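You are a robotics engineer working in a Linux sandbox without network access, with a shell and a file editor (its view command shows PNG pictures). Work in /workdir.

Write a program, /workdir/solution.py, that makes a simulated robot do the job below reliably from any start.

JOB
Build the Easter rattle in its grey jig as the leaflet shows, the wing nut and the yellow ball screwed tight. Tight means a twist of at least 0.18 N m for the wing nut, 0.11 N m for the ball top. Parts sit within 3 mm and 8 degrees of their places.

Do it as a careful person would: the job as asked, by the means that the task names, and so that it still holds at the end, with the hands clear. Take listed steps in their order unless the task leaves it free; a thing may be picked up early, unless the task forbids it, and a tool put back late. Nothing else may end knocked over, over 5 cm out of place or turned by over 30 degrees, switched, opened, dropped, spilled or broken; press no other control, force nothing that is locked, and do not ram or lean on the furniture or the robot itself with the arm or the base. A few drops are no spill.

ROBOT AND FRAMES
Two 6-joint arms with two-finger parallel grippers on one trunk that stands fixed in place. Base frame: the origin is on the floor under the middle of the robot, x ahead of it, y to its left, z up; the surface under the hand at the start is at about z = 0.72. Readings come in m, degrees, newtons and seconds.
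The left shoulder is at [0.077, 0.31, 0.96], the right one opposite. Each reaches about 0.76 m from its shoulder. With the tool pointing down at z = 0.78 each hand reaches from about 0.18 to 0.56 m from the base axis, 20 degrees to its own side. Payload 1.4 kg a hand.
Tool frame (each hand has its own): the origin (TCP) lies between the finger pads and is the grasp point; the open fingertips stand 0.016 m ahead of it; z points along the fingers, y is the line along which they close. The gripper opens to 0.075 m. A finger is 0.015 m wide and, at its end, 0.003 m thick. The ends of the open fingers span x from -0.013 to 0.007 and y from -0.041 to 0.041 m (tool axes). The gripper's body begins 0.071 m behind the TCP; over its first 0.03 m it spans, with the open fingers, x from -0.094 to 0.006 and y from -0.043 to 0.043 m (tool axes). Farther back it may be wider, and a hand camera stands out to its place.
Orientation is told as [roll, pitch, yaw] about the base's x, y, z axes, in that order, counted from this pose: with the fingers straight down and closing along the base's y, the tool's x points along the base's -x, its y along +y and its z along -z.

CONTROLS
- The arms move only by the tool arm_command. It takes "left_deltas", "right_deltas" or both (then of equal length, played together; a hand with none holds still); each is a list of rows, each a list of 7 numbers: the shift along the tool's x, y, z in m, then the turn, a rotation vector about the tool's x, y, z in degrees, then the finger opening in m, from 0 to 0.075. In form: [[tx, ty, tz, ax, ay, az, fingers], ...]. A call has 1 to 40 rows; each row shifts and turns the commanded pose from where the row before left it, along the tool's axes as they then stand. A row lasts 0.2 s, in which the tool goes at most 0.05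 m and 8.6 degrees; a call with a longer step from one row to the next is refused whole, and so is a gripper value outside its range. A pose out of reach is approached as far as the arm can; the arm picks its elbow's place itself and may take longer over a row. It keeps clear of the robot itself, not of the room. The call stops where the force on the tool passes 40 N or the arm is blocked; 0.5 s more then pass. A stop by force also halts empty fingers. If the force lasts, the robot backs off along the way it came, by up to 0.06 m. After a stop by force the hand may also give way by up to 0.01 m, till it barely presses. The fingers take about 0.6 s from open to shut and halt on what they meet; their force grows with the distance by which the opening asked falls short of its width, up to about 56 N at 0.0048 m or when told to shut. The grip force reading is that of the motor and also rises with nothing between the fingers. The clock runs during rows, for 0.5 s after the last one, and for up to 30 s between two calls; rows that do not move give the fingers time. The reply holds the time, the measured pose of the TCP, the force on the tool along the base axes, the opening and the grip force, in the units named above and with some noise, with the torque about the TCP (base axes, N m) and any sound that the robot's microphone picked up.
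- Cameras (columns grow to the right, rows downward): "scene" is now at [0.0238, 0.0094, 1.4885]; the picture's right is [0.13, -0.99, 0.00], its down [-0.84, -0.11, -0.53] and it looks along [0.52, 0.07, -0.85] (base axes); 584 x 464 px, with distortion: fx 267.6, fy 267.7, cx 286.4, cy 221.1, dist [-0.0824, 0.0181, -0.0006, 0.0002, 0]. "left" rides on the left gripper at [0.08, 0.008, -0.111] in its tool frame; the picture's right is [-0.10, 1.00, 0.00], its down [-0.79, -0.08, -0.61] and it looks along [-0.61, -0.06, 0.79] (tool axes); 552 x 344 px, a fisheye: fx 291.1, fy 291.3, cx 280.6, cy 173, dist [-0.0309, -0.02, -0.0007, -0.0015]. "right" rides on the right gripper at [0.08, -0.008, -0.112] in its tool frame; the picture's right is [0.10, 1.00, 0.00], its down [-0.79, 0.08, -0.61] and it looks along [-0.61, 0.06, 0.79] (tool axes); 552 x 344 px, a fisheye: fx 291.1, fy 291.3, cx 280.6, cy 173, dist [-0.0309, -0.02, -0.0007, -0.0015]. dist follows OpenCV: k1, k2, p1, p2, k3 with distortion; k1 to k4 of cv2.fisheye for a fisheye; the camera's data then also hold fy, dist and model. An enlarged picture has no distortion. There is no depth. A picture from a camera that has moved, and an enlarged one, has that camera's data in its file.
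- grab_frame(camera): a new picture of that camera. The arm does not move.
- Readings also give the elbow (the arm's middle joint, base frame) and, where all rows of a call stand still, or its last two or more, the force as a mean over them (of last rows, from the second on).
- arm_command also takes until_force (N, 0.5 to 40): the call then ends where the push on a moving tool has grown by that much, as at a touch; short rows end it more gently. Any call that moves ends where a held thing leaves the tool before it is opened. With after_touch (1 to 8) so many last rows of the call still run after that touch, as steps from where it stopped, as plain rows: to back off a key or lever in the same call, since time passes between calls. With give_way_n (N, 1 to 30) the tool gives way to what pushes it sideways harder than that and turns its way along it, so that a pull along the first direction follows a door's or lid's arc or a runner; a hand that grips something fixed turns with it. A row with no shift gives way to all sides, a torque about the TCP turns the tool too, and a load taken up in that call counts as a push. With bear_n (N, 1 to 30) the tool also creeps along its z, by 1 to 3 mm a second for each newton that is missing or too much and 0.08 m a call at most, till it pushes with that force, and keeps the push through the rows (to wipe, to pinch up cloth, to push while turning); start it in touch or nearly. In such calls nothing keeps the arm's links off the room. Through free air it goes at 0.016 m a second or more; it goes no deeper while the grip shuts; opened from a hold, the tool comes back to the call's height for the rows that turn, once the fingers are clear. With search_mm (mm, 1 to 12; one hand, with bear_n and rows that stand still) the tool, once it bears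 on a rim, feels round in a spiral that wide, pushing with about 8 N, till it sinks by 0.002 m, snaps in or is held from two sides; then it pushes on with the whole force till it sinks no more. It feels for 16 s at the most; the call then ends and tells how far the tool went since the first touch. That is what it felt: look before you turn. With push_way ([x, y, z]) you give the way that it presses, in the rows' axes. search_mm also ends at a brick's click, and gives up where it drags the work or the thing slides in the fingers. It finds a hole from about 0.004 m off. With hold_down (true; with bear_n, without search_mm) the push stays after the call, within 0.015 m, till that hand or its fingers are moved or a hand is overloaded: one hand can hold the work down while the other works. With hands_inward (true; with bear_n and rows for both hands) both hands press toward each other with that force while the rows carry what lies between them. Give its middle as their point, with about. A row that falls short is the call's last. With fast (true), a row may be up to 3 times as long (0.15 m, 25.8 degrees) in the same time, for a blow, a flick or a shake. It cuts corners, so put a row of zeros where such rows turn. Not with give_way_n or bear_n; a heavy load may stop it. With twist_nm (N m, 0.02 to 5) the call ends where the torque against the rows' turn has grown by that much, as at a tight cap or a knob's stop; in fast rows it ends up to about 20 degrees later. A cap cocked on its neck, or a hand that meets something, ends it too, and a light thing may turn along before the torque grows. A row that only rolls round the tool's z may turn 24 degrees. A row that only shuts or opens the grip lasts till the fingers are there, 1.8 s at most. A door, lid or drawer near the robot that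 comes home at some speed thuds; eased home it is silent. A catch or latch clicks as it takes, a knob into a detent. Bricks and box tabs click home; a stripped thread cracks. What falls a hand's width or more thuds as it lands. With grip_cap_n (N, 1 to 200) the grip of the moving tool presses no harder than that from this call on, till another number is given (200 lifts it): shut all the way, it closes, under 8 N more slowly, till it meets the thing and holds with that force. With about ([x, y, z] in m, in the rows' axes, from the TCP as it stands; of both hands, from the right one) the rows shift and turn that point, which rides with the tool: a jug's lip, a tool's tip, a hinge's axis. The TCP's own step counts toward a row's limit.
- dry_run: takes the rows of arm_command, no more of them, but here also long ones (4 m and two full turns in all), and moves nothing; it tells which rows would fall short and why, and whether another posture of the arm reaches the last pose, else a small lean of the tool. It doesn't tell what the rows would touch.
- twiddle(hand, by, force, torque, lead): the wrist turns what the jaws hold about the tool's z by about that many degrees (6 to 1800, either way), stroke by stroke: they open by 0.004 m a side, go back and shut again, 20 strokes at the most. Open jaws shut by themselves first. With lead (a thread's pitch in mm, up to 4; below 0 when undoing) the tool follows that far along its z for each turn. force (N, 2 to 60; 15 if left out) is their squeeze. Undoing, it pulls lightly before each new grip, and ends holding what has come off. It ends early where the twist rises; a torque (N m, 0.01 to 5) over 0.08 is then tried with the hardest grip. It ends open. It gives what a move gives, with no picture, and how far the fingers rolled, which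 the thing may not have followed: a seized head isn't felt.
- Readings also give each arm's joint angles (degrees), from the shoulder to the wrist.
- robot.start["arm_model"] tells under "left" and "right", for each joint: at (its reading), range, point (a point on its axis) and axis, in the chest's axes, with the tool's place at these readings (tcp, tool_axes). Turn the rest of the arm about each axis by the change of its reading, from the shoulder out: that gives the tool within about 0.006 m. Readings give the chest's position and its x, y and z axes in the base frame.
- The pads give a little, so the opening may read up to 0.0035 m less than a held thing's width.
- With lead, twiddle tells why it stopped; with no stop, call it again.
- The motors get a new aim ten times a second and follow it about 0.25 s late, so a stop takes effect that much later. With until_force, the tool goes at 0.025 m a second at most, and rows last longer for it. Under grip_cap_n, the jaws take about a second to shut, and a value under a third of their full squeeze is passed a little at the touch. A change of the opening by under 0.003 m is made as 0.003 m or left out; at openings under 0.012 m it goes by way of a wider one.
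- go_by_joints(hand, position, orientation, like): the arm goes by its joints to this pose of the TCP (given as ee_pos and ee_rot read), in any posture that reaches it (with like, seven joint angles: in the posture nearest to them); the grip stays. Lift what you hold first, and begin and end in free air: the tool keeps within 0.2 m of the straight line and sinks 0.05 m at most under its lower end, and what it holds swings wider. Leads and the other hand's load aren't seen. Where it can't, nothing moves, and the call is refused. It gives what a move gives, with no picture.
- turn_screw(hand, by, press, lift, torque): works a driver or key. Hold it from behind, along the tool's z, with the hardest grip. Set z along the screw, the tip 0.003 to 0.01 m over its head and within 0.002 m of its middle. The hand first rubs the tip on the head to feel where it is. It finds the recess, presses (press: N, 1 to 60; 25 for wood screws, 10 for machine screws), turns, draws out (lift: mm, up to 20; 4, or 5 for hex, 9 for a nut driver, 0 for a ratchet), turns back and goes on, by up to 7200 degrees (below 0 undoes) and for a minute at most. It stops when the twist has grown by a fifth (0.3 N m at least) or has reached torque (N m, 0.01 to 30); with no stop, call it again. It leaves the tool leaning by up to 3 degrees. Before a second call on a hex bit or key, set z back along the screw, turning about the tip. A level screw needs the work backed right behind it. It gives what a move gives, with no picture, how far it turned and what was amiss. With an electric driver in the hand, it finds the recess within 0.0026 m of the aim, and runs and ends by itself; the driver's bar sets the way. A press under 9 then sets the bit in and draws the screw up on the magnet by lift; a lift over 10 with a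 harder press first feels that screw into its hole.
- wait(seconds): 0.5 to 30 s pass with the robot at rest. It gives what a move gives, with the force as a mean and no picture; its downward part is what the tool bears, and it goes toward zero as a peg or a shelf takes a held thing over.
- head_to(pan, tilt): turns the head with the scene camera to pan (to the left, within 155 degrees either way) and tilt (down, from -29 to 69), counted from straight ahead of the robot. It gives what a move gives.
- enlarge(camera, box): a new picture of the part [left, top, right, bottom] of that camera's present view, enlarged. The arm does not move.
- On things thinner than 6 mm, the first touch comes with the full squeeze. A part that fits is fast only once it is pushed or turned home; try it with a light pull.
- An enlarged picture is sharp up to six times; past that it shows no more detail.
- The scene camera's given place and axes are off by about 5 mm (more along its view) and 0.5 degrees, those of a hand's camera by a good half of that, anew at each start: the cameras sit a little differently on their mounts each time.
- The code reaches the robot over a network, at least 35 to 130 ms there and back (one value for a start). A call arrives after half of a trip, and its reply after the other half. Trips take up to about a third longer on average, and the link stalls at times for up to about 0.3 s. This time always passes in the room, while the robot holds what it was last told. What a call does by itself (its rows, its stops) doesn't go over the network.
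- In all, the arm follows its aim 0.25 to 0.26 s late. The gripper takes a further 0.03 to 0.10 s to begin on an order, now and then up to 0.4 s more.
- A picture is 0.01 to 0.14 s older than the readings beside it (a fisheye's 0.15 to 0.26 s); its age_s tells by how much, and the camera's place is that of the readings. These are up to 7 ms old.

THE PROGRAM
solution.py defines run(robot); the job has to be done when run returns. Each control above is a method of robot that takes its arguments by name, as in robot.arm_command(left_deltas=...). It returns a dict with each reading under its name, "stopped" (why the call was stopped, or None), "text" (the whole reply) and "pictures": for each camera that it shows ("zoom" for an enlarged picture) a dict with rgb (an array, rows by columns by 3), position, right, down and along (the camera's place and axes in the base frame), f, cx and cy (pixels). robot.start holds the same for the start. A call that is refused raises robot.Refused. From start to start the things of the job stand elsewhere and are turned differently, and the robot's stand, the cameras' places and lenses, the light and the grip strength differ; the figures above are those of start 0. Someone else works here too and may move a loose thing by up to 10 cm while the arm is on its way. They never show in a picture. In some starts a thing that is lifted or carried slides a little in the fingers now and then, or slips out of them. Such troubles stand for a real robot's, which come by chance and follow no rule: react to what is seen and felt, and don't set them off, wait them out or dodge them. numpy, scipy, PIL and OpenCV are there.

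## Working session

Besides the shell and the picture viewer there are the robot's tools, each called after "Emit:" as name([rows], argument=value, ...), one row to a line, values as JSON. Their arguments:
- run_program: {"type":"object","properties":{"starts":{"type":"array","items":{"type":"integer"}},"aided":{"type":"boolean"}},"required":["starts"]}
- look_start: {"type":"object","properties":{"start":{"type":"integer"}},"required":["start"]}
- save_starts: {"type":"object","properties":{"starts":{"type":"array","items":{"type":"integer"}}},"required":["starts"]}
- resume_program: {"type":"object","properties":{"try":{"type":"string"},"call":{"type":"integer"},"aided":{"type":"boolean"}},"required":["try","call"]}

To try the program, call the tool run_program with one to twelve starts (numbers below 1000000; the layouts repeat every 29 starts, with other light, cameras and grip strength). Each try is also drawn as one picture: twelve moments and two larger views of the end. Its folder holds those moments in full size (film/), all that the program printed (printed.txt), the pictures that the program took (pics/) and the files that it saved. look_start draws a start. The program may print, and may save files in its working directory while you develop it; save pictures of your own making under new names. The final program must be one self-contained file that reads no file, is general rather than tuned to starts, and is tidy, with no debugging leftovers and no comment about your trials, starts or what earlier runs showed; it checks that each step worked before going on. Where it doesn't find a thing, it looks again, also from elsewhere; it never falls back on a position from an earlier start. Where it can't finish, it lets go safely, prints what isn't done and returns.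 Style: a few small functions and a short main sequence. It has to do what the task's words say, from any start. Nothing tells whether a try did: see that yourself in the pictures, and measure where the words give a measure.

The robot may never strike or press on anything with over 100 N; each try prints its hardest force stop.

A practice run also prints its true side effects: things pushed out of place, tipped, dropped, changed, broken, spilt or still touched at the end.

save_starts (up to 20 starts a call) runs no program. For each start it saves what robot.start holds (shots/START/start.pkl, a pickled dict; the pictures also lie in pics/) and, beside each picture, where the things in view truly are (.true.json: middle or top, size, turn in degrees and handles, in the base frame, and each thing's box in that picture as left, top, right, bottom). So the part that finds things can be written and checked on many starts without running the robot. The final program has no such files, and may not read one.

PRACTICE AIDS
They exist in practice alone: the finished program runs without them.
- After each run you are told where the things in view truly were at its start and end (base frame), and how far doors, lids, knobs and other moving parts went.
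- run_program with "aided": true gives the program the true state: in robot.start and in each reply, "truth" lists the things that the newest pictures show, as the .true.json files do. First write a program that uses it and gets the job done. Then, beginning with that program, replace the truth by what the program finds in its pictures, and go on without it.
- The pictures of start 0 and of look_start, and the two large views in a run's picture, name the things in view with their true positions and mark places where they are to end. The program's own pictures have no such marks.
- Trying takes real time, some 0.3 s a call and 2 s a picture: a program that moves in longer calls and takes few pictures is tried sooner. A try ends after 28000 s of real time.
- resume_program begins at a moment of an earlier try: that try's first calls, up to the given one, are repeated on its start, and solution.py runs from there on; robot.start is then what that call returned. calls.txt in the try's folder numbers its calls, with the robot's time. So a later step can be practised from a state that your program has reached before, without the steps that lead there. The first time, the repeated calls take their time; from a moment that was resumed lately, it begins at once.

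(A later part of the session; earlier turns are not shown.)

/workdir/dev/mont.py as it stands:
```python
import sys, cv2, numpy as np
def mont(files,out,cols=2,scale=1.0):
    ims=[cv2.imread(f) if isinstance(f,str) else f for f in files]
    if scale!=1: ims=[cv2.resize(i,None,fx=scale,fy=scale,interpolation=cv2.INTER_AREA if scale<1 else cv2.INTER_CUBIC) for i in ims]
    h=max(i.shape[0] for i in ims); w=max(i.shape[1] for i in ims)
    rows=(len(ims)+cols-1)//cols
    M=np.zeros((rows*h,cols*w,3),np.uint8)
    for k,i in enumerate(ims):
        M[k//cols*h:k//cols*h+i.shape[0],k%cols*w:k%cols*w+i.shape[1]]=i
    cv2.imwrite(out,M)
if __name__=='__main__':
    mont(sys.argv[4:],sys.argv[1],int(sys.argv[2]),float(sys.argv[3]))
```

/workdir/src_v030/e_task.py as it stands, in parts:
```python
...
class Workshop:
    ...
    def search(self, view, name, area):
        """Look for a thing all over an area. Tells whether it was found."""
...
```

```bash
cd /workdir; awk -F'[][ ]' '$2>=113 && $2<=165' runs/030_start9/log.txt | cut -c1-230; cd runs/030_start9; ls ov | tr '\n' ' '; cd ov; python /workdir/dev/mont.py /tmp/m.png 1 0.7 0141.jpg
```

```text
[113 109s]   lookH f1526 jig 0.83 0.1/0.0
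[113 109s] inspect handle 0.2 2.0 [-1.2 -0.1  0.1  0.  -1.3  0.7] true [0.515, 0.07, 0.791] -91.0 0
[113 109s] CHECKPOINT 113 step
[113 109s] CHECKPOINT 113 step
[113 109s] == plan plain
[113 109s] == pick left plain 1261
[114 113s]    r 3 at [510.6  77.7 872. ] lead [-2.6  0.2 -7.3 -0.4  0.7  0.2] F [-1.2 -2.3  0.5] M [ 2. -6. -2.] w34.0 g0   
[115 121s]    r 23 at [ 208.6 -501.6  969.4] lead [0.2 0.8 0.6 0.4 0.1 0.2] F [ 1.5 -1.7  2.3] M [ 2.  4. -3.] w34.0 g0   
[116 122s]    r 1 at [ 208.5 -501.5  969.5] lead [0.3 0.7 0.5 0.3 0.  0.2] F [ 1.1 -0.7  0.6] M [-2.  3.  1.] w34.0 g0   
[117 123s]    l 1 at [197.5 508.7 970.7] lead [ 0.2 -0.2 -0.   0.   0.   0.1] F [0.5 0.6 0.2] M [ 4. -2.  1.] w64.0 g0   
[118 130s]    l 19 at [550.8 396.6 883.1] lead [ 0.7  1.  -2.3 -0.1  0.2 -0. ] F [-11.4  -0.6  -2.4] M [1. 1. 0.] w64.0 g0   
[119 132s]    l 4 at [551.6 398.  813.8] lead [-0.1 -0.4 -2.6 -0.2  0.3 -0.1] F [-0.5 -0.4 -0.2] M [1. 1. 0.] w64.0 g0   
[120 132s]   round fingers 0.60 1.4/0.2; painted 0.81 8.8/3.3; rest 0.87 1.4/0.7; plain 0.73 0.4/0.1; rack 0.94 0.8/0.1
[121 134s]    l 2 at [552.9 397.6 788.2] lead [-0.1 -0.4 -2.  -0.3  0.2 -0.2] F [ 0.6  1.3 -1.8] M [-1. -1. -2.] w52.0 g0   
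[122 134s]   look f576 fingers 0.86 0.0/0.2; plain 0.66 1.2/0.3
[123 137s]    l 2 at [554.  397.9 768.8] lead [-1.2 -0.9 -2.4  0.   0.2 -0.1] F [-10.7  -2.6   0.5] M [ 6. -4.  6.] w52.0 g0   
[124 137s]   look f519 fingers 0.84 0.1/0.1; plain 0.67 1.5/0.5
[125 139s]    l 1 at [554.7 397.4 755.8] lead [-2.1 -0.4 -3.5 -0.2  0.6 -0.2] F [-0.1  0.8 -0.8] M [-2.  3.  5.] w52.0 g0   
[126 140s]    l 1 at [552.5 396.9 750.5] lead [-1.3 -0.2 -2.3 -0.2  0.4 -0.2] F [ 0.9  0.1 -0.2] M [1. 3. 1.] w52.0 g0   
[127 141s]    l 0 at [552.2 397.6 750.7] lead [-1.  -0.9 -2.4 -0.2  0.1 -0.2] F [ 9.   1.  -0.1] M [1. 5. 2.] w39.0 g56   
[128 144s]    l 2 at [549.7 397.6 778.7] lead [ 2.6 -0.1  7.   0.2 -0.8 -0.1] F [ 0.6  0.1 -1.5] M [ 1. -3. -2.] w39.0 g56   
[129 144s]   look f464 plain 0.77 2.4/0.3
[129 144s] CHECKPOINT 129 picked
[129 144s] == set_down left 
[130 145s]    l 5 at [548.6 396.7 846.2] lead [0. 0. 0. 0. 0. 0.] F [ 0.2  0.9 -2. ] M [ 4. -4.  1.] w0.0 g28 stopped in row 4 (left hand): the held thing left the tool; the commanded pose is now the measured one  
[130 145s] == TROUBLE the left arm was stopped: stopped in row 4 (left hand): the held thing left the tool; the commanded pose is now the measured one
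[130 145s] CHECKPOINT 130 trouble
[130 145s] == recover
[130 145s] == survey
[131 147s]    l 2 at [549.  397.2 875.4] lead [-0.5 -0.5 -1.3 -0.1  0.3 -0.1] F [-3.9 -1.5 -0.9] M [ 1. -1.  4.] w0.0 g27   
[132 154s]    l 19 at [197.8 508.9 969. ] lead [ 0.  -0.4  1.1  0.2  0.1  0.4] F [0.1 0.6 0.7] M [ 4.  3. -3.] w0.0 g27   
[133 155s]    l 1 at [197.8 508.9 969. ] lead [ 0.  -0.4  1.1  0.2  0.1  0.4] F [0.9 0.4 0.3] M [-1.  0.  0.] w0.0 g28   
[141 155s] search plain 6.2 [0. 0. 1.]
[141 155s]   look head jig 0.76 0.6/0.0; handle 0.52 0.2/0.2; plain! 0.12 2.9/3.3; painted 0.87 0.1/0.1; block 0.93 0.0/0.0; ball 0.95 0.1/0.0; rack 0.87 0.9/0.2; reed 0.83 0.3/0.1; rest 0.58 0.3/0.1; cog 0.79 0.0/0.0; nut 0.63 0.
[141 155s] == survey
[149 155s] search plain 4.5 [0. 0. 1.]
[149 155s]   look head jig 0.77 0.4/0.1; handle 0.59 0.5/0.4; plain! 0.11 4.8/0.1; painted 0.87 0.1/0.0; block 0.93 0.0/0.0; ball 0.95 0.0/0.0; rack 0.88 0.5/0.1; reed 0.83 0.0/0.1; rest 0.58 0.1/0.1; cog 0.79 0.0/0.0; nut 0.63 0.
[149 155s] == scout plain
[150 164s]    r 1 at [ 207.7 -501.5  969.4] lead [ 0.1  0.3  0.1  0.   0.  -0. ] F [-0.5  0.9 -0.8] M [-1.  1.  2.] w74.8 g0   
[151 171s]    r 19 at [ 418.4 -406.3  906.4] lead [-0.2  2.   0.8  0.5  0.   0.3] F [-2.   0.7 -1.1] M [ 0.  2. -4.] w74.8 g0   
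[152 172s]    r 2 at [ 419.8 -407.2  876.9] lead [-1.6  3.  -2.   0.5  0.2  0.3] F [-0.1  0.1  0.6] M [ 3.  1. -5.] w74.8 g0   
[153 172s]   round fingers 0.79 0.2/0.1; jig 0.56 8.0/1.1; rack 0.91 0.9/0.1; reed 0.84 0.1/0.0; painted! 0.07 0.5/0.0; rest! 0.04 0.3/0.0
[153 172s] search plain 0.0 
[154 175s]    r 2 at [ 423.2 -409.5  901.9] lead [-0.2  1.8  4.6  0.2 -0.1  0.2] F [0.3 0.4 0. ] M [-1. -6.  1.] w74.8 g0   
[155 183s]    r 35 at [458.4  22.2 906. ] lead [-1.7  2.9  2.7  0.6  0.3  0.4] F [ 0.1 -0.4  0.5] M [-2.  0.  1.] w74.8 g0   
[156 184s]    r 2 at [459.7  23.6 878. ] lead [-3.   1.6  0.1  0.4  0.7  0.4] F [-0.3 -0.9  1.8] M [-1. -1.  2.] w74.8 g0   
[157 184s]   round fingers 0.79 0.1/0.0; jig 0.52 4.3/0.8; block 0.82 0.6/0.3
[157 184s] search plain 0.0 
[158 187s]    r 2 at [459.5  19.7 898.5] lead [-0.   1.5  7.6  0.5 -0.6  0.1] F [ 0.9  0.6 -1.1] M [-1. -1.  3.] w74.8 g0   
[160 196s]    r 40 at [ 561.9 -208.5  910.8] lead [-1.4 -0.2  0.5  0.1  0.1  0.4] F [-2.6 -0.3 -1.3] M [-2.  0.  0.] w74.8 g0   
[161 198s]    r 2 at [ 561.9 -207.8  882.3] lead [-1.4 -0.9 -1.   0.1  0.3  0.4] F [-0.6 -0.3  0.5] M [ 2.  3. -1.] w74.8 g0   
[162 198s]   round fingers 0.79 0.2/0.1; jig 0.58 3.1/0.8; block 0.83 0.5/0.2; cog! 0.01 0.1/0.0; rack 0.82 0.5/0.1
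[162 198s] search plain 0.0 
[163 199s]    r 2 at [ 561.2 -207.8  905.6] lead [ 0.8  1.2  5.9  0.4 -0.5  0.1] F [-0.3  0.6 -0.4] M [1. 2. 2.] w74.8 g0   
[165 209s]    r 24 at [ 209.7 -501.5  968.8] lead [-0.7  0.6  1.1  0.4 -0.1  0. ] F [ 0.9 -0.6  0.1] M [-3.  0.  1.] w74.8 g0   
0016.jpg 0020.jpg 0022.jpg 0024.jpg 0029.jpg 0033.jpg 0035.jpg 0036.jpg 0038.jpg 0039.jpg 0041.jpg 0042.jpg 0044.jpg 0045.jpg 0047.jpg 0048.jpg 0050.jpg 0051.jpg 0053.jpg 0054.jpg 0056.jpg 0057.jpg 0059.jpg 0060.jpg 0062.jpg 0063.jpg 0065.jpg 0066.jpg 0068.jpg 0069.jpg 0071.jpg 0072.jpg 0074.jpg 0075.jpg 0077.jpg 0078.jpg 0080.jpg 0081.jpg 0083.jpg 0084.jpg 0086.jpg 0087.jpg 0089.jpg 0090.jpg 0092.jpg 0093.jpg 0095.jpg 0096.jpg 0098.jpg 0099.jpg 0101.jpg 0102.jpg 0104.jpg 0105.jpg 0107.jpg 0108.jpg 0112.jpg 0113.jpg 0120.jpg 0122.jpg 0124.jpg 0129.jpg 0141.jpg 0149.jpg 0153.jpg 0157.jpg 0162.jpg 0171.jpg 0175.jpg 0183.jpg 0187.jpg 0191.jpg 0203.jpg 0211.jpg 0215.jpg 0219.jpg 0226.jpg 0233.jpg 0238.jpg 0242.jpg 0246.jpg 0255.jpg 0267.jpg 
```

View /tmp/m.png

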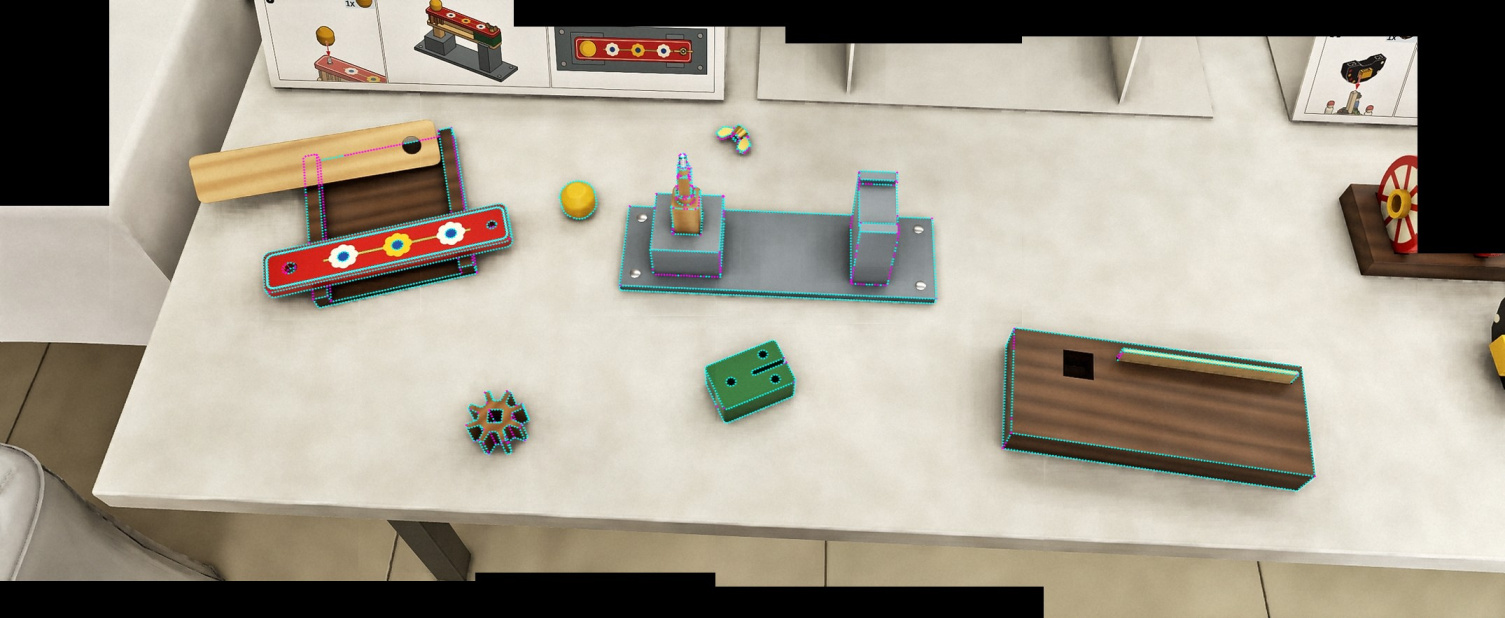

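```bash
cd /workdir; for s in 1 2 3 4 5 8 10 12; do echo "S$s"; grep "piece\|== screw" runs/030_start$s/log.txt | awk '/screw/{printf "\n %s:", $5; next}{printf " %s/%s:%.0f(%s)", $4,$5,$6,$11}END{print ""}' | cut -c1-2000 | rev | cut -c1-230 | rev; done
```

```text
S1
S2
S3
S4
S5
S8
S10
S12bash: rev: command not found
bash: rev: command not found
bash: rev: command not found
bash: rev: command not found
bash: rev: command not found
bash: rev: command not found
bash: rev: command not found
bash: rev: command not found
bash: rev: command not found
bash: rev: command not found
bash: rev: command not found
bash: rev: command not found
bash: rev: command not found
bash: rev: command not found
bash: rev: command not found
bash: rev: command not found
```

```bash
cd /workdir; grep "thread painted\|thread nut" runs/030_start1/log.txt | cut -c1-170
```

```text
[497 509s] thread painted 22.0 2.1 25.0 0 [-1.7 -0.  22.   0.2  0.7 -0.2] [0. 0. 0. 0. 0. 0.] true [0.513, 0.141, 0.859] -89.0 1
[500 511s] thread painted 22.0 1.3 25.0 1 [-0.8 -0.2 22.   0.2  0.4 -0.3] [ 1.   0.   0.   0.  -0.2  0. ] true [0.514, 0.14, 0.859] -89.0 1
[503 513s] thread painted 22.2 1.5 25.0 2 [-1.  -0.2 22.2  0.2  0.5 -0.3] [ 1.6  0.1  0.   0.  -0.3  0. ] true [0.514, 0.14, 0.859] -89.0 1
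[506 516s] thread painted 21.8 1.2 25.0 3 [-0.9 -0.2 21.8  0.1  0.2 -0.1] [ 2.1  0.2  0.   0.  -0.5  0. ] true [0.514, 0.14, 0.859] -89.0 1
[509 518s] thread painted 21.7 3.5 17.8 0 [ 3.  -1.2 21.7 -0.4 -0.7  0.1] [ 2.7  0.4  0.   0.  -0.5  0. ] true [0.518, 0.139, 0.858] -89.0 1
[512 520s] thread painted 21.8 3.9 17.8 1 [ 3.1 -1.4 21.8 -0.4 -0.8  0.3] [ 0.9  1.1  0.   0.1 -0.2  0. ] true [0.518, 0.139, 0.858] -89.0 1
[515 522s] thread painted 21.3 2.0 17.8 2 [ 1.  -1.4 21.3 -0.7 -0.7 -0.2] [-1.   1.9  0.   0.1  0.1  0. ] true [0.516, 0.139, 0.858] -90.0 1
[518 524s] thread painted 21.4 1.9 17.8 3 [ 0.7 -1.2 21.4 -0.6 -0.7 -0.3] [-1.6  2.8  0.   0.4  0.4  0. ] true [0.516, 0.139, 0.858] -90.0 1
[521 526s] thread painted 21.4 1.2 15.8 0 [ 0.3 -1.1 21.4 -0.5 -0.1 -0.1] [-2.   3.5  0.   0.6  0.6  0. ] true [0.516, 0.14, 0.858] -89.0 1
[524 534s] thread painted 20.5 0.6 14.8 1 [-0.1 -0.4 20.5 -1.1  0.1  0.1] [-2.2  4.   0.   0.7  0.6  0. ] true [0.516, 0.14, 0.857] -89.0 1
[527 542s] thread painted 21.2 0.8 13.8 2 [ 0.4 -0.4 21.2 -0.6  0.  -0.1] [-2.1  4.   0.   1.2  0.6  0. ] true [0.516, 0.14, 0.857] -89.0 1
[530 550s] thread painted 21.0 1.3 12.8 3 [ 0.6 -1.1 21.  -0.6 -0.4  0. ] [-2.4  4.   0.   1.3  0.6  0. ] true [0.517, 0.14, 0.857] -89.0 1
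[533 558s] thread painted 21.0 1.1 11.8 4 [ 0.2 -0.9 21.  -0.5 -0.7 -0.1] [-2.7  4.   0.   1.4  0.7  0. ] true [0.516, 0.14, 0.857] -89.0 1
[536 566s] thread painted 20.0 1.7 11.0 5 [ 0.4 -1.3 20.  -0.9  0.2  0.2] [-2.9  4.   0.   1.4  0.9  0. ] true [0.516, 0.139, 0.856] -89.0 1
[539 568s] thread painted 22.3 1.1 25.0 0 [-0.9  0.6 22.3 -0.3  0.5 -0. ] [-0.  0.  0.  0.  0.  0.] true [0.516, 0.141, 0.858] -89.0 1
[542 571s] thread painted 26.2 3.0 25.0 1 [ 2.5  0.2 26.2 -0.3  0.   0.3] [ 0.5 -0.4  0.   0.  -0.1  0. ] true [0.519, 0.141, 0.862] -89.0 1
[545 573s] thread painted 22.4 1.5 25.0 2 [-1.1  0.  22.4 -0.2  0.7  0.2] [-1.  -0.5  0.   0.  -0.1 -0. ] true [0.515, 0.141, 0.858] -89.0 0
[548 575s] thread painted 22.2 0.9 25.0 3 [-0.1  0.7 22.2  0.1  0.4  0.2] [-0.3 -0.5  0.   0.  -0.4 -0. ] true [0.516, 0.142, 0.858] -89.0 0
[551 577s] thread painted 20.7 2.3 18.2 0 [ 1.2 -1.4 20.7 -0.7  0.1  0.3] [-0.2 -0.9  0.   0.  -0.4 -0. ] true [0.517, 0.139, 0.856] -89.0 1
[554 580s] thread painted 20.6 2.2 18.2 1 [ 1.3 -1.5 20.6 -0.8 -0.1  0.2] [-0.9 -0.1  0.   0.3 -0.4 -0. ] true [0.517, 0.139, 0.856] -90.0 2
[557 582s] thread painted 20.8 2.4 18.2 2 [ 1.1 -1.4 20.8 -0.7 -0.6  0.4] [-1.7  0.8  0.   0.6 -0.4 -0. ] true [0.517, 0.139, 0.857] -89.0 2
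[560 584s] thread painted 21.6 1.5 18.2 3 [ 0.6 -1.1 21.6 -0.3 -0.7  0.1] [-2.4  1.6  0.   0.8 -0.3 -0.1] true [0.517, 0.14, 0.857] -89.0 2
[563 586s] thread painted 21.5 1.6 16.2 0 [ 0.8 -1.1 21.5 -0.4 -0.9 -0.1] [-2.7  2.3  0.   0.8  0.  -0.1] true [0.517, 0.14, 0.857] -90.0 2
[566 588s] thread painted 21.4 1.5 16.2 1 [ 0.8 -1.2 21.4 -0.4 -0.8  0. ] [-3.2  2.9  0.   0.9  0.4 -0.1] true [0.517, 0.14, 0.857] -90.0 2
[569 590s] thread painted 21.4 1.0 16.2 2 [-0.6 -0.7 21.4 -0.3 -0.3  0.1] [-3.7  3.6  0.   1.   0.7 -0.1] true [0.515, 0.14, 0.857] -90.0 1
[572 592s] thread painted 21.4 1.1 16.2 3 [-0.6 -0.8 21.4 -0.3 -0.2  0.1] [-3.3  4.   0.   1.   0.7 -0.1] true [0.516, 0.14, 0.857] -90.0 1
[575 594s] thread painted 21.2 1.1 14.2 0 [-0.5 -0.9 21.2 -0.4 -0.3  0. ] [-3.   4.   0.   1.   0.7 -0.1] true [0.516, 0.14, 0.857] -90.0 1
[578 602s] thread painted 20.1 1.4 13.2 1 [-0.2 -1.2 20.1 -1.   0.1 -0.2] [-2.6  4.   0.   1.1  0.7 -0.1] true [0.516, 0.14, 0.856] -90.0 2
[581 610s] thread painted 21.0 1.5 12.2 2 [-0.1 -1.3 21.  -0.5  0.1 -0.2] [-2.5  4.   0.   1.4  0.7 -0.1] true [0.516, 0.14, 0.857] -90.0 1
[584 618s] thread painted 19.8 1.7 11.2 3 [ 0.5 -1.5 19.8 -0.9 -0.3  0. ] [-2.5  4.   0.   1.4  0.7 -0.1] true [0.516, 0.139, 0.856] -90.0 2
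[587 626s] thread painted 18.9 2.5 10.2 4 [ 0.8 -2.3 18.9 -1.4 -0.1  0. ] [-2.7  4.   0.   1.4  0.7 -0.1] true [0.517, 0.138, 0.855] -90.0 2
[590 634s] thread painted 17.5 2.2 9.2 5 [-0.4 -1.7 17.5 -1.9 -0.2  0.3] [-3.2  4.   0.   1.4  0.7 -0.1] true [0.516, 0.139, 0.853] -90.0 3
[593 636s] thread painted 24.2 1.0 25.0 0 [-0.7 -0.5 24.2 -1.1  0.2  0. ] [-0.  0.  0.  0.  0. -0.] true [0.516, 0.14, 0.86] -90.0 2
[596 638s] thread painted 25.3 1.6 25.0 1 [ 1.2  0.6 25.3  0.1 -0.  -0.2] [0.4 0.3 0.  0.5 0.  0. ] true [0.518, 0.142, 0.861] -90.0 1
[599 640s] thread painted 23.4 1.3 25.0 2 [-0.8  0.  23.4  0.1  0.4 -0.3] [-0.3 -0.   0.   0.5  0.   0. ] true [0.516, 0.141, 0.859] -90.0 1
[602 642s] thread painted 21.5 1.9 25.0 3 [-1.6  0.6 21.5  0.4  0.5  0.1] [ 0.2 -0.1  0.   0.5 -0.1  0. ] true [0.515, 0.141, 0.857] -90.0 1
[605 645s] thread painted 18.0 1.6 17.5 0 [-1.3 -0.1 18.   0.3  0.4 -0.2] [ 1.2 -0.4  0.   0.4 -0.2  0. ] true [0.516, 0.141, 0.854] -90.0 1
[608 647s] thread painted 17.5 2.0 17.5 1 [-1.5 -0.  17.5  0.3  0.6 -0.3] [ 2.  -0.3  0.   0.4 -0.3  0. ] true [0.516, 0.141, 0.853] -90.0 1
[611 649s] thread painted 12.4 1.7 13.5 0 [-1.2  0.1 12.4  0.2  0.3 -0.3] [ 2.3 -0.2  0.   0.4 -0.5  0. ] true [0.516, 0.141, 0.848] -90.0 1
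[614 651s] thread painted 9.3 1.5 8.4 0 [-0.9  0.1  9.3  0.2  0.2 -0.3] [ 2.3 -0.2  0.   0.4 -0.6  0. ] true [0.516, 0.141, 0.845] -90.0 1
[617 653s] thread painted 6.2 1.2 5.3 0 [-1.  -0.1  6.2  0.3  0.1 -0.1] [ 2.2 -0.2  0.   0.4 -0.6  0. ] true [0.516, 0.141, 0.842] -90.0 1
[620 655s] thread painted 4.4 1.3 2.2 0 [-1.2  0.   4.4  0.4  0.  -0.1] [ 2.1 -0.1  0.   0.4 -0.6  0. ] true [0.516, 0.141, 0.84] -90.0 1
[623 657s] thread painted 1.9 1.3 0.2 0 [-0.9 -0.   1.9  0.4  0.  -0.2] [ 2.2 -0.1  0.   0.3 -0.6  0. ] true [0.516, 0.141, 0.838] -90.0 1
[626 660s] thread painted 1.8 1.2 -2.1 0 [-0.9  0.   1.8  0.6 -0.1 -0.2] [ 2.1 -0.1  0.   0.2 -0.6  0. ] true [0.516, 0.141, 0.838] -90.0 1
[629 662s] thread painted 1.8 1.1 -4.1 0 [-0.8 -0.1  1.8  0.6 -0.1 -0.2] [ 2.  -0.   0.   0.  -0.6  0. ] true [0.516, 0.141, 0.838] -90.0 1
[706 804s] thread nut 13.5 2.6 17.0 0 [-2.2 -1.3 13.5  0.1  0.5  0. ] [0. 0. 0. 0. 0. 0.] true [0.514, 0.053, 0.863] -90.0 0
[709 807s] thread nut 13.8 1.3 17.0 1 [-1.   0.8 13.8  0.1  0.6  0. ] [1.3 0.8 0.  0.  0.  0. ] true [0.516, 0.056, 0.863] -90.0 0
[712 809s] thread nut 15.2 0.5 17.0 2 [-0.5  0.  15.2  0.1  0.4  0. ] [1.9 0.3 0.  0.  0.  0. ] true [0.518, 0.056, 0.867] -90.0 0
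[715 811s] thread nut 13.4 3.3 11.2 0 [ 3.3 -0.  13.4 -0.1 -0.2  0. ] [2.2 0.3 0.  0.  0.  0. ] true [0.52, 0.055, 0.863] -90.0 0
[718 813s] thread nut 13.7 3.4 11.2 1 [ 3.4 -0.  13.7 -0.4 -0.5  0. ] [0.2 0.3 0.  0.  0.  0. ] true [0.52, 0.055, 0.863] -90.0 1
[721 816s] thread nut 13.7 3.2 11.2 2 [ 3.2 -0.1 13.7 -0.4 -0.6  0. ] [-1.8  0.3  0.   0.   0.   0. ] true [0.52, 0.055, 0.863] -90.0 1
[724 818s] thread nut 13.7 1.7 11.2 3 [ 1.7 -0.4 13.7 -0.4 -0.7  0. ] [-3.7  0.4  0.   0.   0.   0. ] true [0.518, 0.055, 0.863] -90.0 1
[727 820s] thread nut 13.7 1.8 9.2 0 [ 1.8 -0.4 13.7 -0.4 -0.7  0. ] [-4.   0.6  0.   0.   0.   0. ] true [0.518, 0.055, 0.863] -90.0 1
[730 822s] thread nut 13.7 1.8 9.2 1 [ 1.8 -0.4 13.7 -0.5 -0.9  0. ] [-4.   0.8  0.   0.   0.   0. ] true [0.518, 0.055, 0.863] -90.0 1
[733 825s] thread nut 13.7 1.8 9.2 2 [ 1.8 -0.4 13.7 -0.5 -0.9  0. ] [-4.   1.1  0.   0.   0.   0. ] true [0.518, 0.055, 0.863] -90.0 1
[736 828s] thread nut 13.7 1.9 9.2 3 [ 1.8 -0.4 13.7 -0.6 -0.8  0. ] [-4.   1.4  0.   0.   0.   0. ] true [0.518, 0.055, 0.863] -90.0 1
[739 830s] thread nut 13.7 1.8 7.2 0 [ 1.8 -0.5 13.7 -0.7 -1.2  0. ] [-4.   1.6  0.   0.   0.   0. ] true [0.518, 0.055, 0.863] -90.0 2
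[742 838s] thread nut 13.8 1.5 6.2 1 [ 1.5 -0.3 13.8 -0.6 -1.4  0. ] [-4.   1.9  0.   0.   0.   0. ] true [0.518, 0.055, 0.863] -90.0 2
[745 846s] thread nut 13.7 1.4 5.2 2 [ 1.4 -0.3 13.7 -0.7 -1.4  0. ] [-4.   2.1  0.   0.   0.   0. ] true [0.517, 0.055, 0.863] -90.0 2
[748 854s] thread nut 13.7 1.2 4.2 3 [ 1.2 -0.4 13.7 -0.8 -1.5  0. ] [-4.   2.3  0.   0.   0.   0. ] true [0.517, 0.055, 0.863] -90.0 2
[751 863s] thread nut 13.7 0.8 3.7 4 [ 0.7 -0.4 13.7 -1.  -1.4  0. ] [-4.   2.5  0.   0.   0.   0. ] true [0.517, 0.055, 0.863] -90.0 2
[754 871s] thread nut 13.6 0.9 3.7 5 [ 0.6 -0.7 13.6 -1.  -1.3  0. ] [-4.   2.8  0.   0.   0.1  0. ] true [0.517, 0.055, 0.863] -90.0 2
[757 873s] thread nut 16.3 0.8 17.0 0 [-0.7  0.4 16.3 -0.1  0.4 -0. ] [-0.  0.  0.  0.  0.  0.] true [0.516, 0.056, 0.866] -90.0 0
[760 875s] thread nut 13.5 1.3 12.3 0 [ 1.3 -0.3 13.5 -0.2  0.  -0. ] [ 0.4 -0.3  0.   0.   0.   0. ] true [0.518, 0.055, 0.863] -90.0 0
[763 877s] thread nut 13.5 1.4 12.3 1 [ 1.4 -0.2 13.5 -0.2 -0.1  0. ] [-0.3 -0.1  0.   0.   0.   0. ] true [0.518, 0.055, 0.863] -90.0 1
[766 879s] thread nut 13.5 1.4 12.3 2 [ 1.3 -0.3 13.5 -0.2 -0.4  0. ] [-1.1  0.   0.   0.   0.   0. ] true [0.518, 0.055, 0.863] -90.0 1
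[769 882s] thread nut 13.5 1.4 12.3 3 [ 1.4 -0.3 13.5 -0.2 -0.7  0. ] [-1.9  0.2  0.   0.   0.   0. ] true [0.518, 0.055, 0.863] -90.0 1
[772 884s] thread nut 13.4 1.7 9.5 0 [ 1.6 -0.3 13.4 -0.2 -0.8  0. ] [-2.8  0.3  0.   0.   0.   0. ] true [0.518, 0.055, 0.863] -90.0 1
[775 886s] thread nut 13.7 1.2 9.5 1 [ 1.2 -0.2 13.7 -0.5 -1.2  0. ] [-3.8  0.5  0.   0.   0.   0. ] true [0.518, 0.055, 0.863] -90.0 2
[778 888s] thread nut 13.6 1.3 9.5 2 [ 1.3 -0.2 13.6 -0.5 -1.2  0. ] [-4.   0.7  0.   0.   0.   0. ] true [0.518, 0.055, 0.863] -90.0 2
[781 891s] thread nut 13.5 1.4 9.5 3 [ 1.4 -0.2 13.5 -0.5 -1.2  0. ] [-4.   0.8  0.   0.   0.   0. ] true [0.518, 0.055, 0.863] -90.0 2
[784 892s] thread nut 13.5 1.5 7.5 0 [ 1.5 -0.2 13.5 -0.5 -1.2  0. ] [-4.  1.  0.  0.  0.  0.] true [0.518, 0.055, 0.863] -90.0 2
[787 901s] thread nut 7.1 1.4 6.5 1 [-1.3 -0.4  7.1 -0.2 -0.5  0. ] [-4.   1.1  0.   0.   0.   0. ] true [0.513, 0.056, 0.857] -90.0 1
[790 903s] thread nut 6.7 1.2 3.1 0 [-1.1 -0.3  6.7 -0.3 -0.5  0. ] [-2.  1.  0.  0.  0.  0.] true [0.513, 0.056, 0.857] -90.0 1
```

```bash
cd /workdir/dev; cat > thr.py <<'EOF'
import re,glob,sys
for f in sorted(glob.glob(f'../runs/{sys.argv[1]}_start*/log.txt'),key=lambda f:int(re.search(r'start(\d+)',f)[1])):
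    s=re.search(r'start(\d+)',f)[1]; out=[]
    for l in open(f):
        p=l.split()
        if '== thread_on' in l: out.append([])
        elif len(p)>3 and p[2]=='thread':
            if not out[-1]: out[-1].append(f'S{s} {p[3]:7s}')
            out[-1].append(f'{float(p[4]):.0f}')
        elif out and out[-1] and out[-1][-1]!='.' and len(p)>4 and p[2] in 'lr' and p[4]=='at':
            if int(p[3])>=28: out[-1].append('W')
            if p[3]=='0': out[-1].append('.')
    for o in out:
        if o and (len(sys.argv)<3 or 'W' in o): print(' '.join(o))
EOF
python thr.py 030 w; cat > tq.py <<'EOF'
import re,glob,sys
for f in sorted(glob.glob(f'../runs/{sys.argv[1]}_start*/log.txt'),key=lambda f:int(re.search(r'start(\d+)',f)[1])):
    s=re.search(r'start(\d+)',f)[1]; out=[]
    for l in open(f):
        p=l.split()
        if '== screw' in l: out.append([f'S{s} {p[4]}'])
        elif ' piece ' in l: out[-1].append(f"{p[3]}/{p[4]}:{float(p[5]):.0f}"+(f"({float(p[10]):.0f})" if len(p)>10 else ''))
        elif 'stroke' in l and out and out[-1][-1]!='|': out[-1].append('|')
    for o in out: print(o[0],' '.join(o[1:][-int(sys.argv[2]):]))
EOF
python tq.py 030 14
```

```text
S0 handle  45 44 41 39 38 38 34 32 31 30 26 24 22 20 18 17 16 16 W 5 3 1 1 .
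S1 handle  39 38 40 37 36 35 35 35 34 W 27 26 23 21 21 21 W 13 13 12 12 W 2 2 2 1 .
S1 painted 22 22 22 22 22 22 21 21 21 W 20 W 21 W 21 W 21 W 20 22 26 22 22 21 21 21 22 22 21 21 21 21 W 20 W 21 W 20 W 19 W 18 24 25 23 22 18 18 12 9 6 4 2 2 2 .
S1 nut     14 14 15 13 14 14 14 14 14 14 14 14 W 14 W 14 W 14 W 14 W 14 16 14 14 14 14 13 14 14 14 14 W 7 7 .
S2 nut     15 18 16 13 13 13 12 12 12 W 6 .
S3 nut     18 16 15 13 13 13 13 13 13 13 13 13 W 6 .
S4 handle  37 40 38 36 35 36 34 32 30 29 27 26 23 20 19 18 15 14 14 W 5 3 -0 .
S4 painted 21 23 23 24 22 21 21 21 20 19 19 W 17 W 17 W 17 W 16 W 15 14 9 8 8 6 W 5 6 W 4 W 0 .
S5 painted 27 26 24 24 24 20 21 21 21 21 21 21 W 19 19 20 W 18 W 13 10 7 3 2 1 1 .
S6 painted 22 22 22 22 19 21 22 22 21 W 20 W 20 W 20 W 18 W 5 1 1 -0 .
S8 painted 21 26 26 22 22 21 20 20 20 19 19 19 W 18 W 19 W 18 W 9 4 2 1 .
S10 handle  38 40 42 41 36 39 35 34 29 26 24 23 21 19 18 15 14 13 12 W 1 0 .
S10 nut     17 16 16 14 13 13 13 12 12 12 W 6 .
S12 nut     18 16 14 12 12 12 W 6 .
S1 nut 60/60:7(-44) | 2/2:8(-76) 29/28:10(-102) 31/29:16(-104) 33/31:15(-105) 35/33:14(-108) 37/35:20(-109) 38/37:21(-111) 40/38:17(-112) 41/39:24(-114) 42/41:24(-115) 44/42:26(-116) 44/42:38(-116)
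S1 ball | 38/38:7(24) 71/70:6(-9) | 74/73:8(-12) 77/76:8(-15) 79/78:10(-17) 81/80:11(-19) 83/82:8(-21) 85/84:13(-23) 87/86:20(-25) 88/86:12(-26) 89/88:25(-27) 90/88:20(-27)
S2 nut 64/62:16(25) 65/63:21(24) 67/65:28(23) 67/65:23(22) 68/66:21(21) 70/68:21(20) 71/69:30(19) 72/69:23(19) 73/71:24(17) 74/72:24(16) 75/73:24(15) 76/74:23(14) 78/75:29(13) 78/75:29(13)
S2 ball 84/83:10(-45) 87/85:8(-47) 89/88:9(-49) 91/90:14(-51) 93/91:10(-53) 95/94:10(-55) 97/95:13(-56) 99/98:20(-59) | 8/7:13(-61) 10/9:16(-62) 11/10:16(-64) 13/11:23(-64) 13/11:23(-64)
S3 nut 55/53:15(114) 57/55:18(112) 58/56:16(111) 60/58:20(109) 62/60:18(108) 63/61:19(106) 65/63:19(105) 67/65:23(103) 68/66:31(102) 68/66:22(101) 70/67:20(100) 71/69:22(99) 72/70:30(98) 73/70:47(97)
S3 ball 84/83:14(145) 86/85:9(143) 88/87:19(141) 88/87:21(141) 89/87:13(141) 90/89:17(139) 92/91:20(137) 92/91:17(137) 93/92:20(136) 94/93:19(136) 94/93:21(136) 94/93:18(136) 96/93:35(135) 96/94:38(135)
S4 nut 54/52:17(-90) 55/54:19(-92) 57/56:20(-94) 59/57:21(-95) 60/58:16(-97) 62/60:22(-98) 63/61:22(-99) 65/63:23(-101) 66/64:24(-102) 67/65:25(-103) 67/65:25(-103) 68/65:16(-104) 69/67:29(-105) 70/68:28(-106)
S4 ball 87/86:13(-163) 89/87:15(-165) 90/89:13(-166) 92/91:14(-168) 94/93:13(-170) 95/94:20(-171) 96/94:16(-171) 97/96:18(-173) 98/97:21(-174) | 6/5:21(-178) 7/5:15(-178) 8/6:29(-179) 9/7:24(-179)
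S5 nut 87/85:18(-52) 89/87:16(-54) 90/88:24(-55) 92/89:19(-56) 93/91:27(-58) 93/92:21(-58) | 2/1:11(-57) | 2/1:9(-55) | 19/18:7(-52) 21/19:28(-53) 21/19:27(-53)
S5 ball 85/84:11(126) 87/86:8(125) 90/88:12(122) 91/90:13(120) 93/92:15(119) 95/93:22(117) 95/94:18(117) 96/95:21(116) 97/95:12(115) 99/97:16(113) | 2/1:9(114) 4/3:24(112) 5/3:32(112)
S8 nut 63/62:13(-135) 65/63:12(-137) 67/66:12(-139) 69/68:16(-141) 71/69:16(-143) 73/71:20(-145) 74/73:18(-146) 76/74:21(-148) 77/76:23(-149) 79/77:21(-150) 80/78:39(-152) 80/78:24(-152) 82/80:27(-153) 82/80:28(-153)
S8 ball 74/74:10(-38) | 68/67:7(-124) 81/80:11(-136) 83/82:9(-138) 85/84:13(-140) 87/85:15(-141) 89/87:14(-143) 90/89:16(-144) 92/90:15(-146) 93/92:15(-147) 95/93:14(-148) 96/95:21(-150) 97/95:22(-150)
S10 nut 33/32:22(-125) 34/33:12(-126) 36/35:13(-128) 38/37:9(-130) 41/39:13(-132) 43/41:18(-134) 44/43:13(-136) 46/45:17(-137) 48/46:18(-139) 50/48:20(-140) 51/50:20(-142) 53/51:21(-143) 54/52:29(-144) 55/52:33(-144)
S10 ball 77/76:7(-76) 79/78:7(-79) 82/80:9(-81) 84/82:13(-83) 86/84:9(-85) 88/87:12(-87) 90/88:17(-89) 91/90:17(-91) 92/91:16(-92) 94/93:23(-93) 94/93:19(-93) 94/93:17(-94) 96/94:24(-95) 96/94:26(-95)
S12 nut 83/82:16(-18) 85/84:19(-20) 87/85:16(-21) 89/87:20(-23) 90/89:18(-24) 92/90:11(-25) 94/93:17(-28) 96/94:17(-29) 97/96:9(-31) 100/98:16(-33) | 2/1:24(-32) 3/1:37(-33) 4/1:32(-33)
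S12 ball 62/62:6(172) 78/78:8(156) | 80/79:12(-115) 86/85:13(-121) 88/87:16(-123) 90/88:11(-124) 92/91:13(-126) 93/92:17(-128) 95/93:17(-129) 96/95:19(-130) 96/95:19(-131) 97/95:20(-131) 97/95:20(-131)
```

```bash
cd /workdir; n=$(grep -n "== plan ball" runs/030_start5/log.txt | head -1 | cut -d: -f1); sed -n "$((n-78)),$((n))p" runs/030_start5/log.txt | cut -c1-190; grep -il "crack\|thud\|click" runs/030*/log.txt; grep -ih "crack\|thud\|click" runs/030*/log.txt | cut -c1-260 | head
```

```text
[1097 1183s]   piece 83 81 24.0 true [0.515, 0.055, 0.85] -48.0 0
[1098 1184s]    l 1 at [516.5  65.4 860.3] lead [ 0.4 -1.6 -2.9 -0.6 -0.2 -2. ] F [ 2.8 -1.7  1.8] M [ 2. -2. 30.] w11.9 g56   
[1098 1184s]   piece 84 82 23.0 true [0.515, 0.055, 0.85] -49.0 0
[1099 1185s]    l 1 at [516.7  65.4 860. ] lead [ 0.2 -1.6 -2.7 -0.6 -0.3 -1.8] F [-3.3  0.1 -0.2] M [ 0. -5. 26.] w11.9 g56   
[1099 1185s]   piece 85 84 19.0 true [0.515, 0.055, 0.85] -50.0 0
[1100 1186s]    l 1 at [516.7  65.5 860. ] lead [ 0.1 -1.7 -2.6 -0.7 -0.3 -2.2] F [-4.3  1.3 -0.3] M [-3. -6. 25.] w11.9 g56   
[1100 1186s]   piece 87 85 18.0 true [0.515, 0.055, 0.85] -52.0 0
[1101 1187s]    l 1 at [516.7  65.2 859.5] lead [ 0.2 -1.3 -2.2 -0.6 -0.3 -1.8] F [-11.9   3.6   0.8] M [-14.  -9.  23.] w11.9 g56   
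[1101 1187s]   piece 89 87 16.0 true [0.515, 0.055, 0.85] -54.0 0
[1102 1188s]    l 1 at [517.3  66.  860. ] lead [-0.2 -2.3 -2.6 -0.5 -0.3 -2.2] F [-3.6  0.3  0.1] M [ 15. -10.  31.] w11.9 g55   
[1102 1188s]   piece 90 88 24.0 true [0.515, 0.055, 0.85] -55.0 0
[1103 1189s]    l 1 at [517.3  65.4 859.9] lead [-0.1 -1.6 -2.6 -0.7 -0.4 -2.1] F [-3.5  1.5 -0.4] M [  0. -10.  26.] w11.9 g56   
[1103 1189s]   piece 92 89 19.0 true [0.515, 0.055, 0.85] -56.0 1
[1104 1190s]    l 1 at [517.1  65.6 859.7] lead [ 0.  -1.8 -2.3 -0.6 -0.2 -2. ] F [-2.5  0.3 -0.3] M [-3. -3. 34.] w11.9 g56   
[1104 1190s]   piece 93 91 27.0 true [0.514, 0.055, 0.85] -58.0 0
[1105 1191s]    l 1 at [517.1  65.6 859.7] lead [ 0.  -1.8 -2.2 -0.6 -0.1 -1.8] F [-4.9  1.8 -0.8] M [ 4. -2. 28.] w11.9 g56   
[1105 1191s]   piece 93 92 21.0 true [0.514, 0.055, 0.85] -58.0 0
[1106 1192s]    l 0 at [518.4  64.8 860.7] lead [-1.3 -1.  -3.1 -0.3  0.6 -0.5] F [-3.   1.4  0.6] M [ 5. -3. 11.] w49.9 g0   
[1107 1195s]    l 13 at [515.   61.2 862.8] lead [-0.4 -0.1 -1.3  0.2 -0.   0.2] F [-2.7  2.1 -2. ] M [-3. -3.  0.] w49.9 g0   
[1108 1195s]   look f1053 block 0.67 0.8/0.8; painted 0.84 0.6/0.2; plain 0.53 0.3/0.2; nut* 0.77(0.41) 0.6/23.1
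[1109 1195s]   lookH f1361 jig 0.72 0.0/0.1; block 0.79 0.1/0.2; painted 0.78 0.5/0.1; plain 0.81 0.1/0.1; nut 0.58 0.2/0.1
[1109 1195s] inspect nut 0.3 0.5 [ 0.5 -0.1 -0.3  0.4  0.4 -0. ] true [0.514, 0.056, 0.85] -58.0 0
[1109 1195s] CHECKPOINT 1109 stroke
[1110 1200s]    l 1 at [515.1  63.3 863.5] lead [ 0.6  1.  -1.9 -0.1  0.4 -0.3] F [ 4.9 -2.9  0.3] M [6. 3. 1.] w49.9 g0   
[1111 1201s]    l 1 at [515.7  65.1 861. ] lead [ 0.4 -0.1 -0.9  0.   0.1  0.1] F [-8.3  4.9 -0.8] M [ 0. -3.  4.] w49.9 g0   
[1112 1202s]    l 0 at [515.9  64.9 861.4] lead [ 0.2  0.1 -1.2 -0.1  0.3  0.1] F [ 2.4 -1.2  0.6] M [4. 1. 4.] w12.7 g57   
[1113 1203s]    l 1 at [516.5  65.6 861. ] lead [-0.4 -0.6 -3.   0.   0.2 -1.1] F [-7.5  2.9  0.8] M [ 6.  3. 18.] w12.7 g56   
[1113 1203s]   piece 2 1 11.0 true [0.514, 0.055, 0.85] -57.0 0
[1114 1204s]    l 1 at [516.3  65.1 861. ] lead [-0.1 -0.1 -3.   0.2  0.2 -0.8] F [-3.9  0.7  0.7] M [-4. -5. 13.] w12.7 g56   
[1115 1205s]    l 1 at [516.5  65.1 861. ] lead [-0.1  0.  -2.9  0.2  0.6 -0.5] F [-2.7  0.6  0.3] M [-1.  1.  7.] w12.5 g56   
[1116 1206s]    l 1 at [517.   64.7 861. ] lead [-0.3  0.4 -3.1  0.1  0.2 -0.3] F [-2.2  0.9  0.8] M [-5.  1. -1.] w12.1 g56   
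[1117 1207s]    l 1 at [517.1  64.9 861.1] lead [-0.2  0.2 -3.1  0.   0.2 -0.4] F [ 2.9 -1.2  2.1] M [4. 3. 4.] w12.0 g56   
[1118 1208s]    l 0 at [517.   64.7 860.9] lead [-0.1  0.4 -2.9  0.   0.2 -0.3] F [ 0.8 -0.3  0.5] M [3. 4. 6.] w50.0 g0   
[1119 1211s]    l 13 at [515.2  61.3 862.9] lead [-0.2 -0.1 -1.5  0.4  0.1  0.2] F [ 1.5 -0.9  1.6] M [ 0.  1. -1.] w50.0 g0   
[1120 1211s]   look f1060 block 0.77 0.8/0.5; painted 0.84 1.0/0.2; plain 0.61 0.3/0.1; nut 0.76 0.4/18.5
[1121 1211s]   lookH f1350 jig 0.69 0.0/0.1; block 0.90 0.1/0.2; painted 0.80 0.2/0.1; plain 0.84 0.3/0.1; nut 0.56 0.1/0.1
[1121 1211s] inspect nut 0.3 0.4 [ 0.4  0.2 -0.2  0.6  0.3  0. ] true [0.514, 0.056, 0.85] -56.0 0
[1121 1211s] CHECKPOINT 1121 stroke
[1122 1215s]    l 1 at [514.7  63.5 862.6] lead [ 1.   0.8 -1.   0.   0.1 -0.1] F [-4.2  0.8 -0.7] M [ 1. -4.  4.] w50.0 g0   
[1123 1217s]    l 0 at [516.5  65.1 861.6] lead [-0.8 -0.7 -0.1 -0.1  0.2 -0.3] F [-1.5 -0.8  0.2] M [ 0. -4.  4.] w12.7 g56   
[1124 1218s]    l 1 at [516.5  65.1 861.3] lead [ 0.1 -0.  -3.1 -0.   0.2 -0.8] F [-0.2  0.   0.3] M [-7.  5. 16.] w12.7 g56   
[1124 1218s]   piece 2 1 9.0 true [0.514, 0.056, 0.851] -55.0 1
[1125 1218s]    l 1 at [516.8  65.  861. ] lead [-0.   0.2 -2.8 -0.1  0.2 -1. ] F [-6.5  2.9  0.5] M [-3. -5. 10.] w12.7 g57   
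[1126 1219s]    l 1 at [517.2  65.1 860.9] lead [-0.1  0.1 -2.7 -0.1  0.1 -0.6] F [-2.1  0.4  0.7] M [-2.  0.  4.] w12.5 g56   
[1127 1220s]    l 1 at [517.3  65.1 861. ] lead [ 0.2  0.  -2.8  0.1  0.2 -0.1] F [-2.5  1.4 -0.3] M [-2.  0.  1.] w12.1 g56   
[1128 1221s]    l 1 at [517.3  65.1 860.9] lead [ 0.2  0.1 -2.8 -0.   0.1 -0.7] F [-2.2  0.6 -0.2] M [-7. -1.  7.] w12.0 g57   
[1129 1222s]    l 0 at [517.5  64.7 860.8] lead [ 0.   0.5 -2.6  0.   0.2 -0.6] F [ 0.8 -0.3  0.4] M [0. 5. 6.] w50.0 g0   
[1130 1226s]    l 13 at [514.6  61.9 863.6] lead [ 0.4 -0.3 -2.1  0.   0.   0.2] F [-2.4  2.2 -1. ] M [ 2.  2. -1.] w50.0 g0   
[1131 1226s]   look f1060 block 0.83 1.5/0.6; painted 0.84 0.5/0.3; plain 0.47 0.6/0.3; nut 0.75 0.3/19.7
[1132 1226s]   lookH f1350 jig 0.69 0.0/0.1; block 0.95 0.1/0.1; painted 0.74 0.4/0.1; plain 0.69 0.1/0.0; nut 0.53 0.3/0.1
[1132 1226s] inspect nut 0.2 0.4 [ 0.3 -0.3 -0.1  0.6  0.3  0. ] true [0.514, 0.057, 0.85] -55.0 0
[1132 1226s] CHECKPOINT 1132 stroke
[1133 1230s]    l 1 at [515.7  64.1 863.1] lead [ 0.4  0.9 -1.7 -0.1  0.  -0.1] F [-3.2  1.4  0.1] M [ 1. -3.  1.] w50.0 g0   
[1134 1231s]    l 0 at [516.8  64.3 863.2] lead [-0.7  0.7 -1.7 -0.2  0.4 -0.2] F [ 1.5 -0.3  1. ] M [14.  2.  2.] w12.7 g56   
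[1135 1232s]    l 1 at [517.   64.4 862.9] lead [-0.1 -0.  -3.2  0.1  0.2 -0.9] F [-1.4  0.   0.2] M [-6.  1. 13.] w12.7 g56   
[1136 1233s]    l 1 at [517.   64.3 862.6] lead [ 0.   0.1 -2.8  0.   0.4 -1.2] F [-2.9  1.6  0. ] M [-2. -6. 11.] w12.6 g56   
[1137 1234s]    l 1 at [517.2  63.8 863. ] lead [-0.   0.7 -3.2 -0.   0.4 -0.2] F [ 6.2 -2.8  1.6] M [3. 5. 0.] w12.3 g56   
[1138 1235s]    l 1 at [517.3  64.1 862.5] lead [ 0.1  0.4 -2.8  0.2  0.3 -0.6] F [ 0.1 -0.4  2.1] M [ 8. 12. 12.] w12.0 g56   
[1139 1236s]    l 0 at [517.5  64.2 862. ] lead [-0.1  0.3 -2.3 -0.1  0.4 -0.2] F [-2.2 -0.2 -0.3] M [2. 3. 5.] w50.0 g0   
[1140 1240s]    l 13 at [515.5  61.8 863.2] lead [-0.2 -0.2 -1.8  0.2  0.   0.4] F [-2.6  2.  -0.5] M [-7. -1.  1.] w50.0 g0   
[1141 1240s]   look f1059 block 0.72 1.2/0.2; painted 0.83 0.8/0.1; plain! 0.45 0.3/0.2; nut 0.73 0.7/19.7
[1142 1240s]   lookH f1350 jig 0.70 0.0/0.1; block 0.92 0.1/0.0; painted 0.80 0.1/0.1; plain 0.71 0.1/0.0; nut 0.57 0.4/0.1
[1142 1240s] inspect nut 0.3 0.4 [ 0.4  0.  -0.2  0.7  0.2  0. ] true [0.514, 0.056, 0.85] -53.0 0
[1142 1240s] CHECKPOINT 1142 stroke
[1143 1244s]    l 1 at [515.2  63.6 862.5] lead [ 0.5  1.3 -1.1  0.1  0.1 -0.2] F [-5.4  2.4  0.1] M [ 3. -2.  2.] w50.0 g0   
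[1144 1245s]    l 0 at [516.7  64.2 863. ] lead [-1.   0.7 -1.5 -0.1  0.6  0.2] F [ 1.8 -0.5  0.9] M [8. 6. 1.] w12.7 g56   
[1145 1246s]    l 1 at [516.8  64.  862.8] lead [ 0.1  0.3 -3.2 -0.2  0.1 -0.8] F [-3.1  0.6  0.1] M [-4.  6. 13.] w12.7 g56   
[1146 1247s]    l 1 at [516.9  63.6 862.1] lead [ 0.   0.6 -2.5 -0.1  0.2 -0.8] F [-2.3  0.9  0.6] M [-6. -1.  8.] w12.6 g56   
[1147 1248s]    l 1 at [517.5  64.  862.2] lead [-0.3  0.4 -2.5  0.3  0.3 -0.6] F [ 0.2 -0.6  1.3] M [-3.  6.  5.] w12.3 g56   
[1148 1249s]    l 1 at [517.5  63.9 861.9] lead [-0.2  0.5 -2.3  0.3  0.1 -0.9] F [-10.7   4.5   0.7] M [-16.   2.  14.] w12.0 g56   
[1148 1249s]   piece 19 18 7.0 true [0.514, 0.055, 0.851] -52.0 1
[1149 1250s]    l 1 at [517.2  63.3 862. ] lead [ 0.2  1.1 -2.4  0.4 -0.1 -1.9] F [-3.8  1.  -0.7] M [-4. 10. 35.] w12.0 g56   
[1149 1250s]   piece 21 19 28.0 true [0.514, 0.055, 0.851] -53.0 1
[1150 1251s]    l 1 at [517.2  63.3 862.1] lead [ 0.2  1.2 -2.4  0.4 -0.2 -2.3] F [-2.6 -0.1  0.2] M [-7.  7. 34.] w12.0 g56   
[1150 1251s]   piece 21 19 27.0 true [0.514, 0.055, 0.851] -53.0 1
[1151 1252s]    l 0 at [517.1  64.3 859.7] lead [ 0.3  0.2 -0.1  0.1  0.  -0.1] F [-7.6  2.2 -1.4] M [-5. -4. -1.] w50.0 g0   
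[1152 1253s]    l 2 at [517.2  64.1 885.2] lead [-0.   0.2  4.3 -0.2 -0.4  0. ] F [-1.3  0.3  0. ] M [ 0.  2. -1.] w50.0 g0   
[1152 1253s] CHECKPOINT 1152 step
[1152 1253s] == plan ball
```

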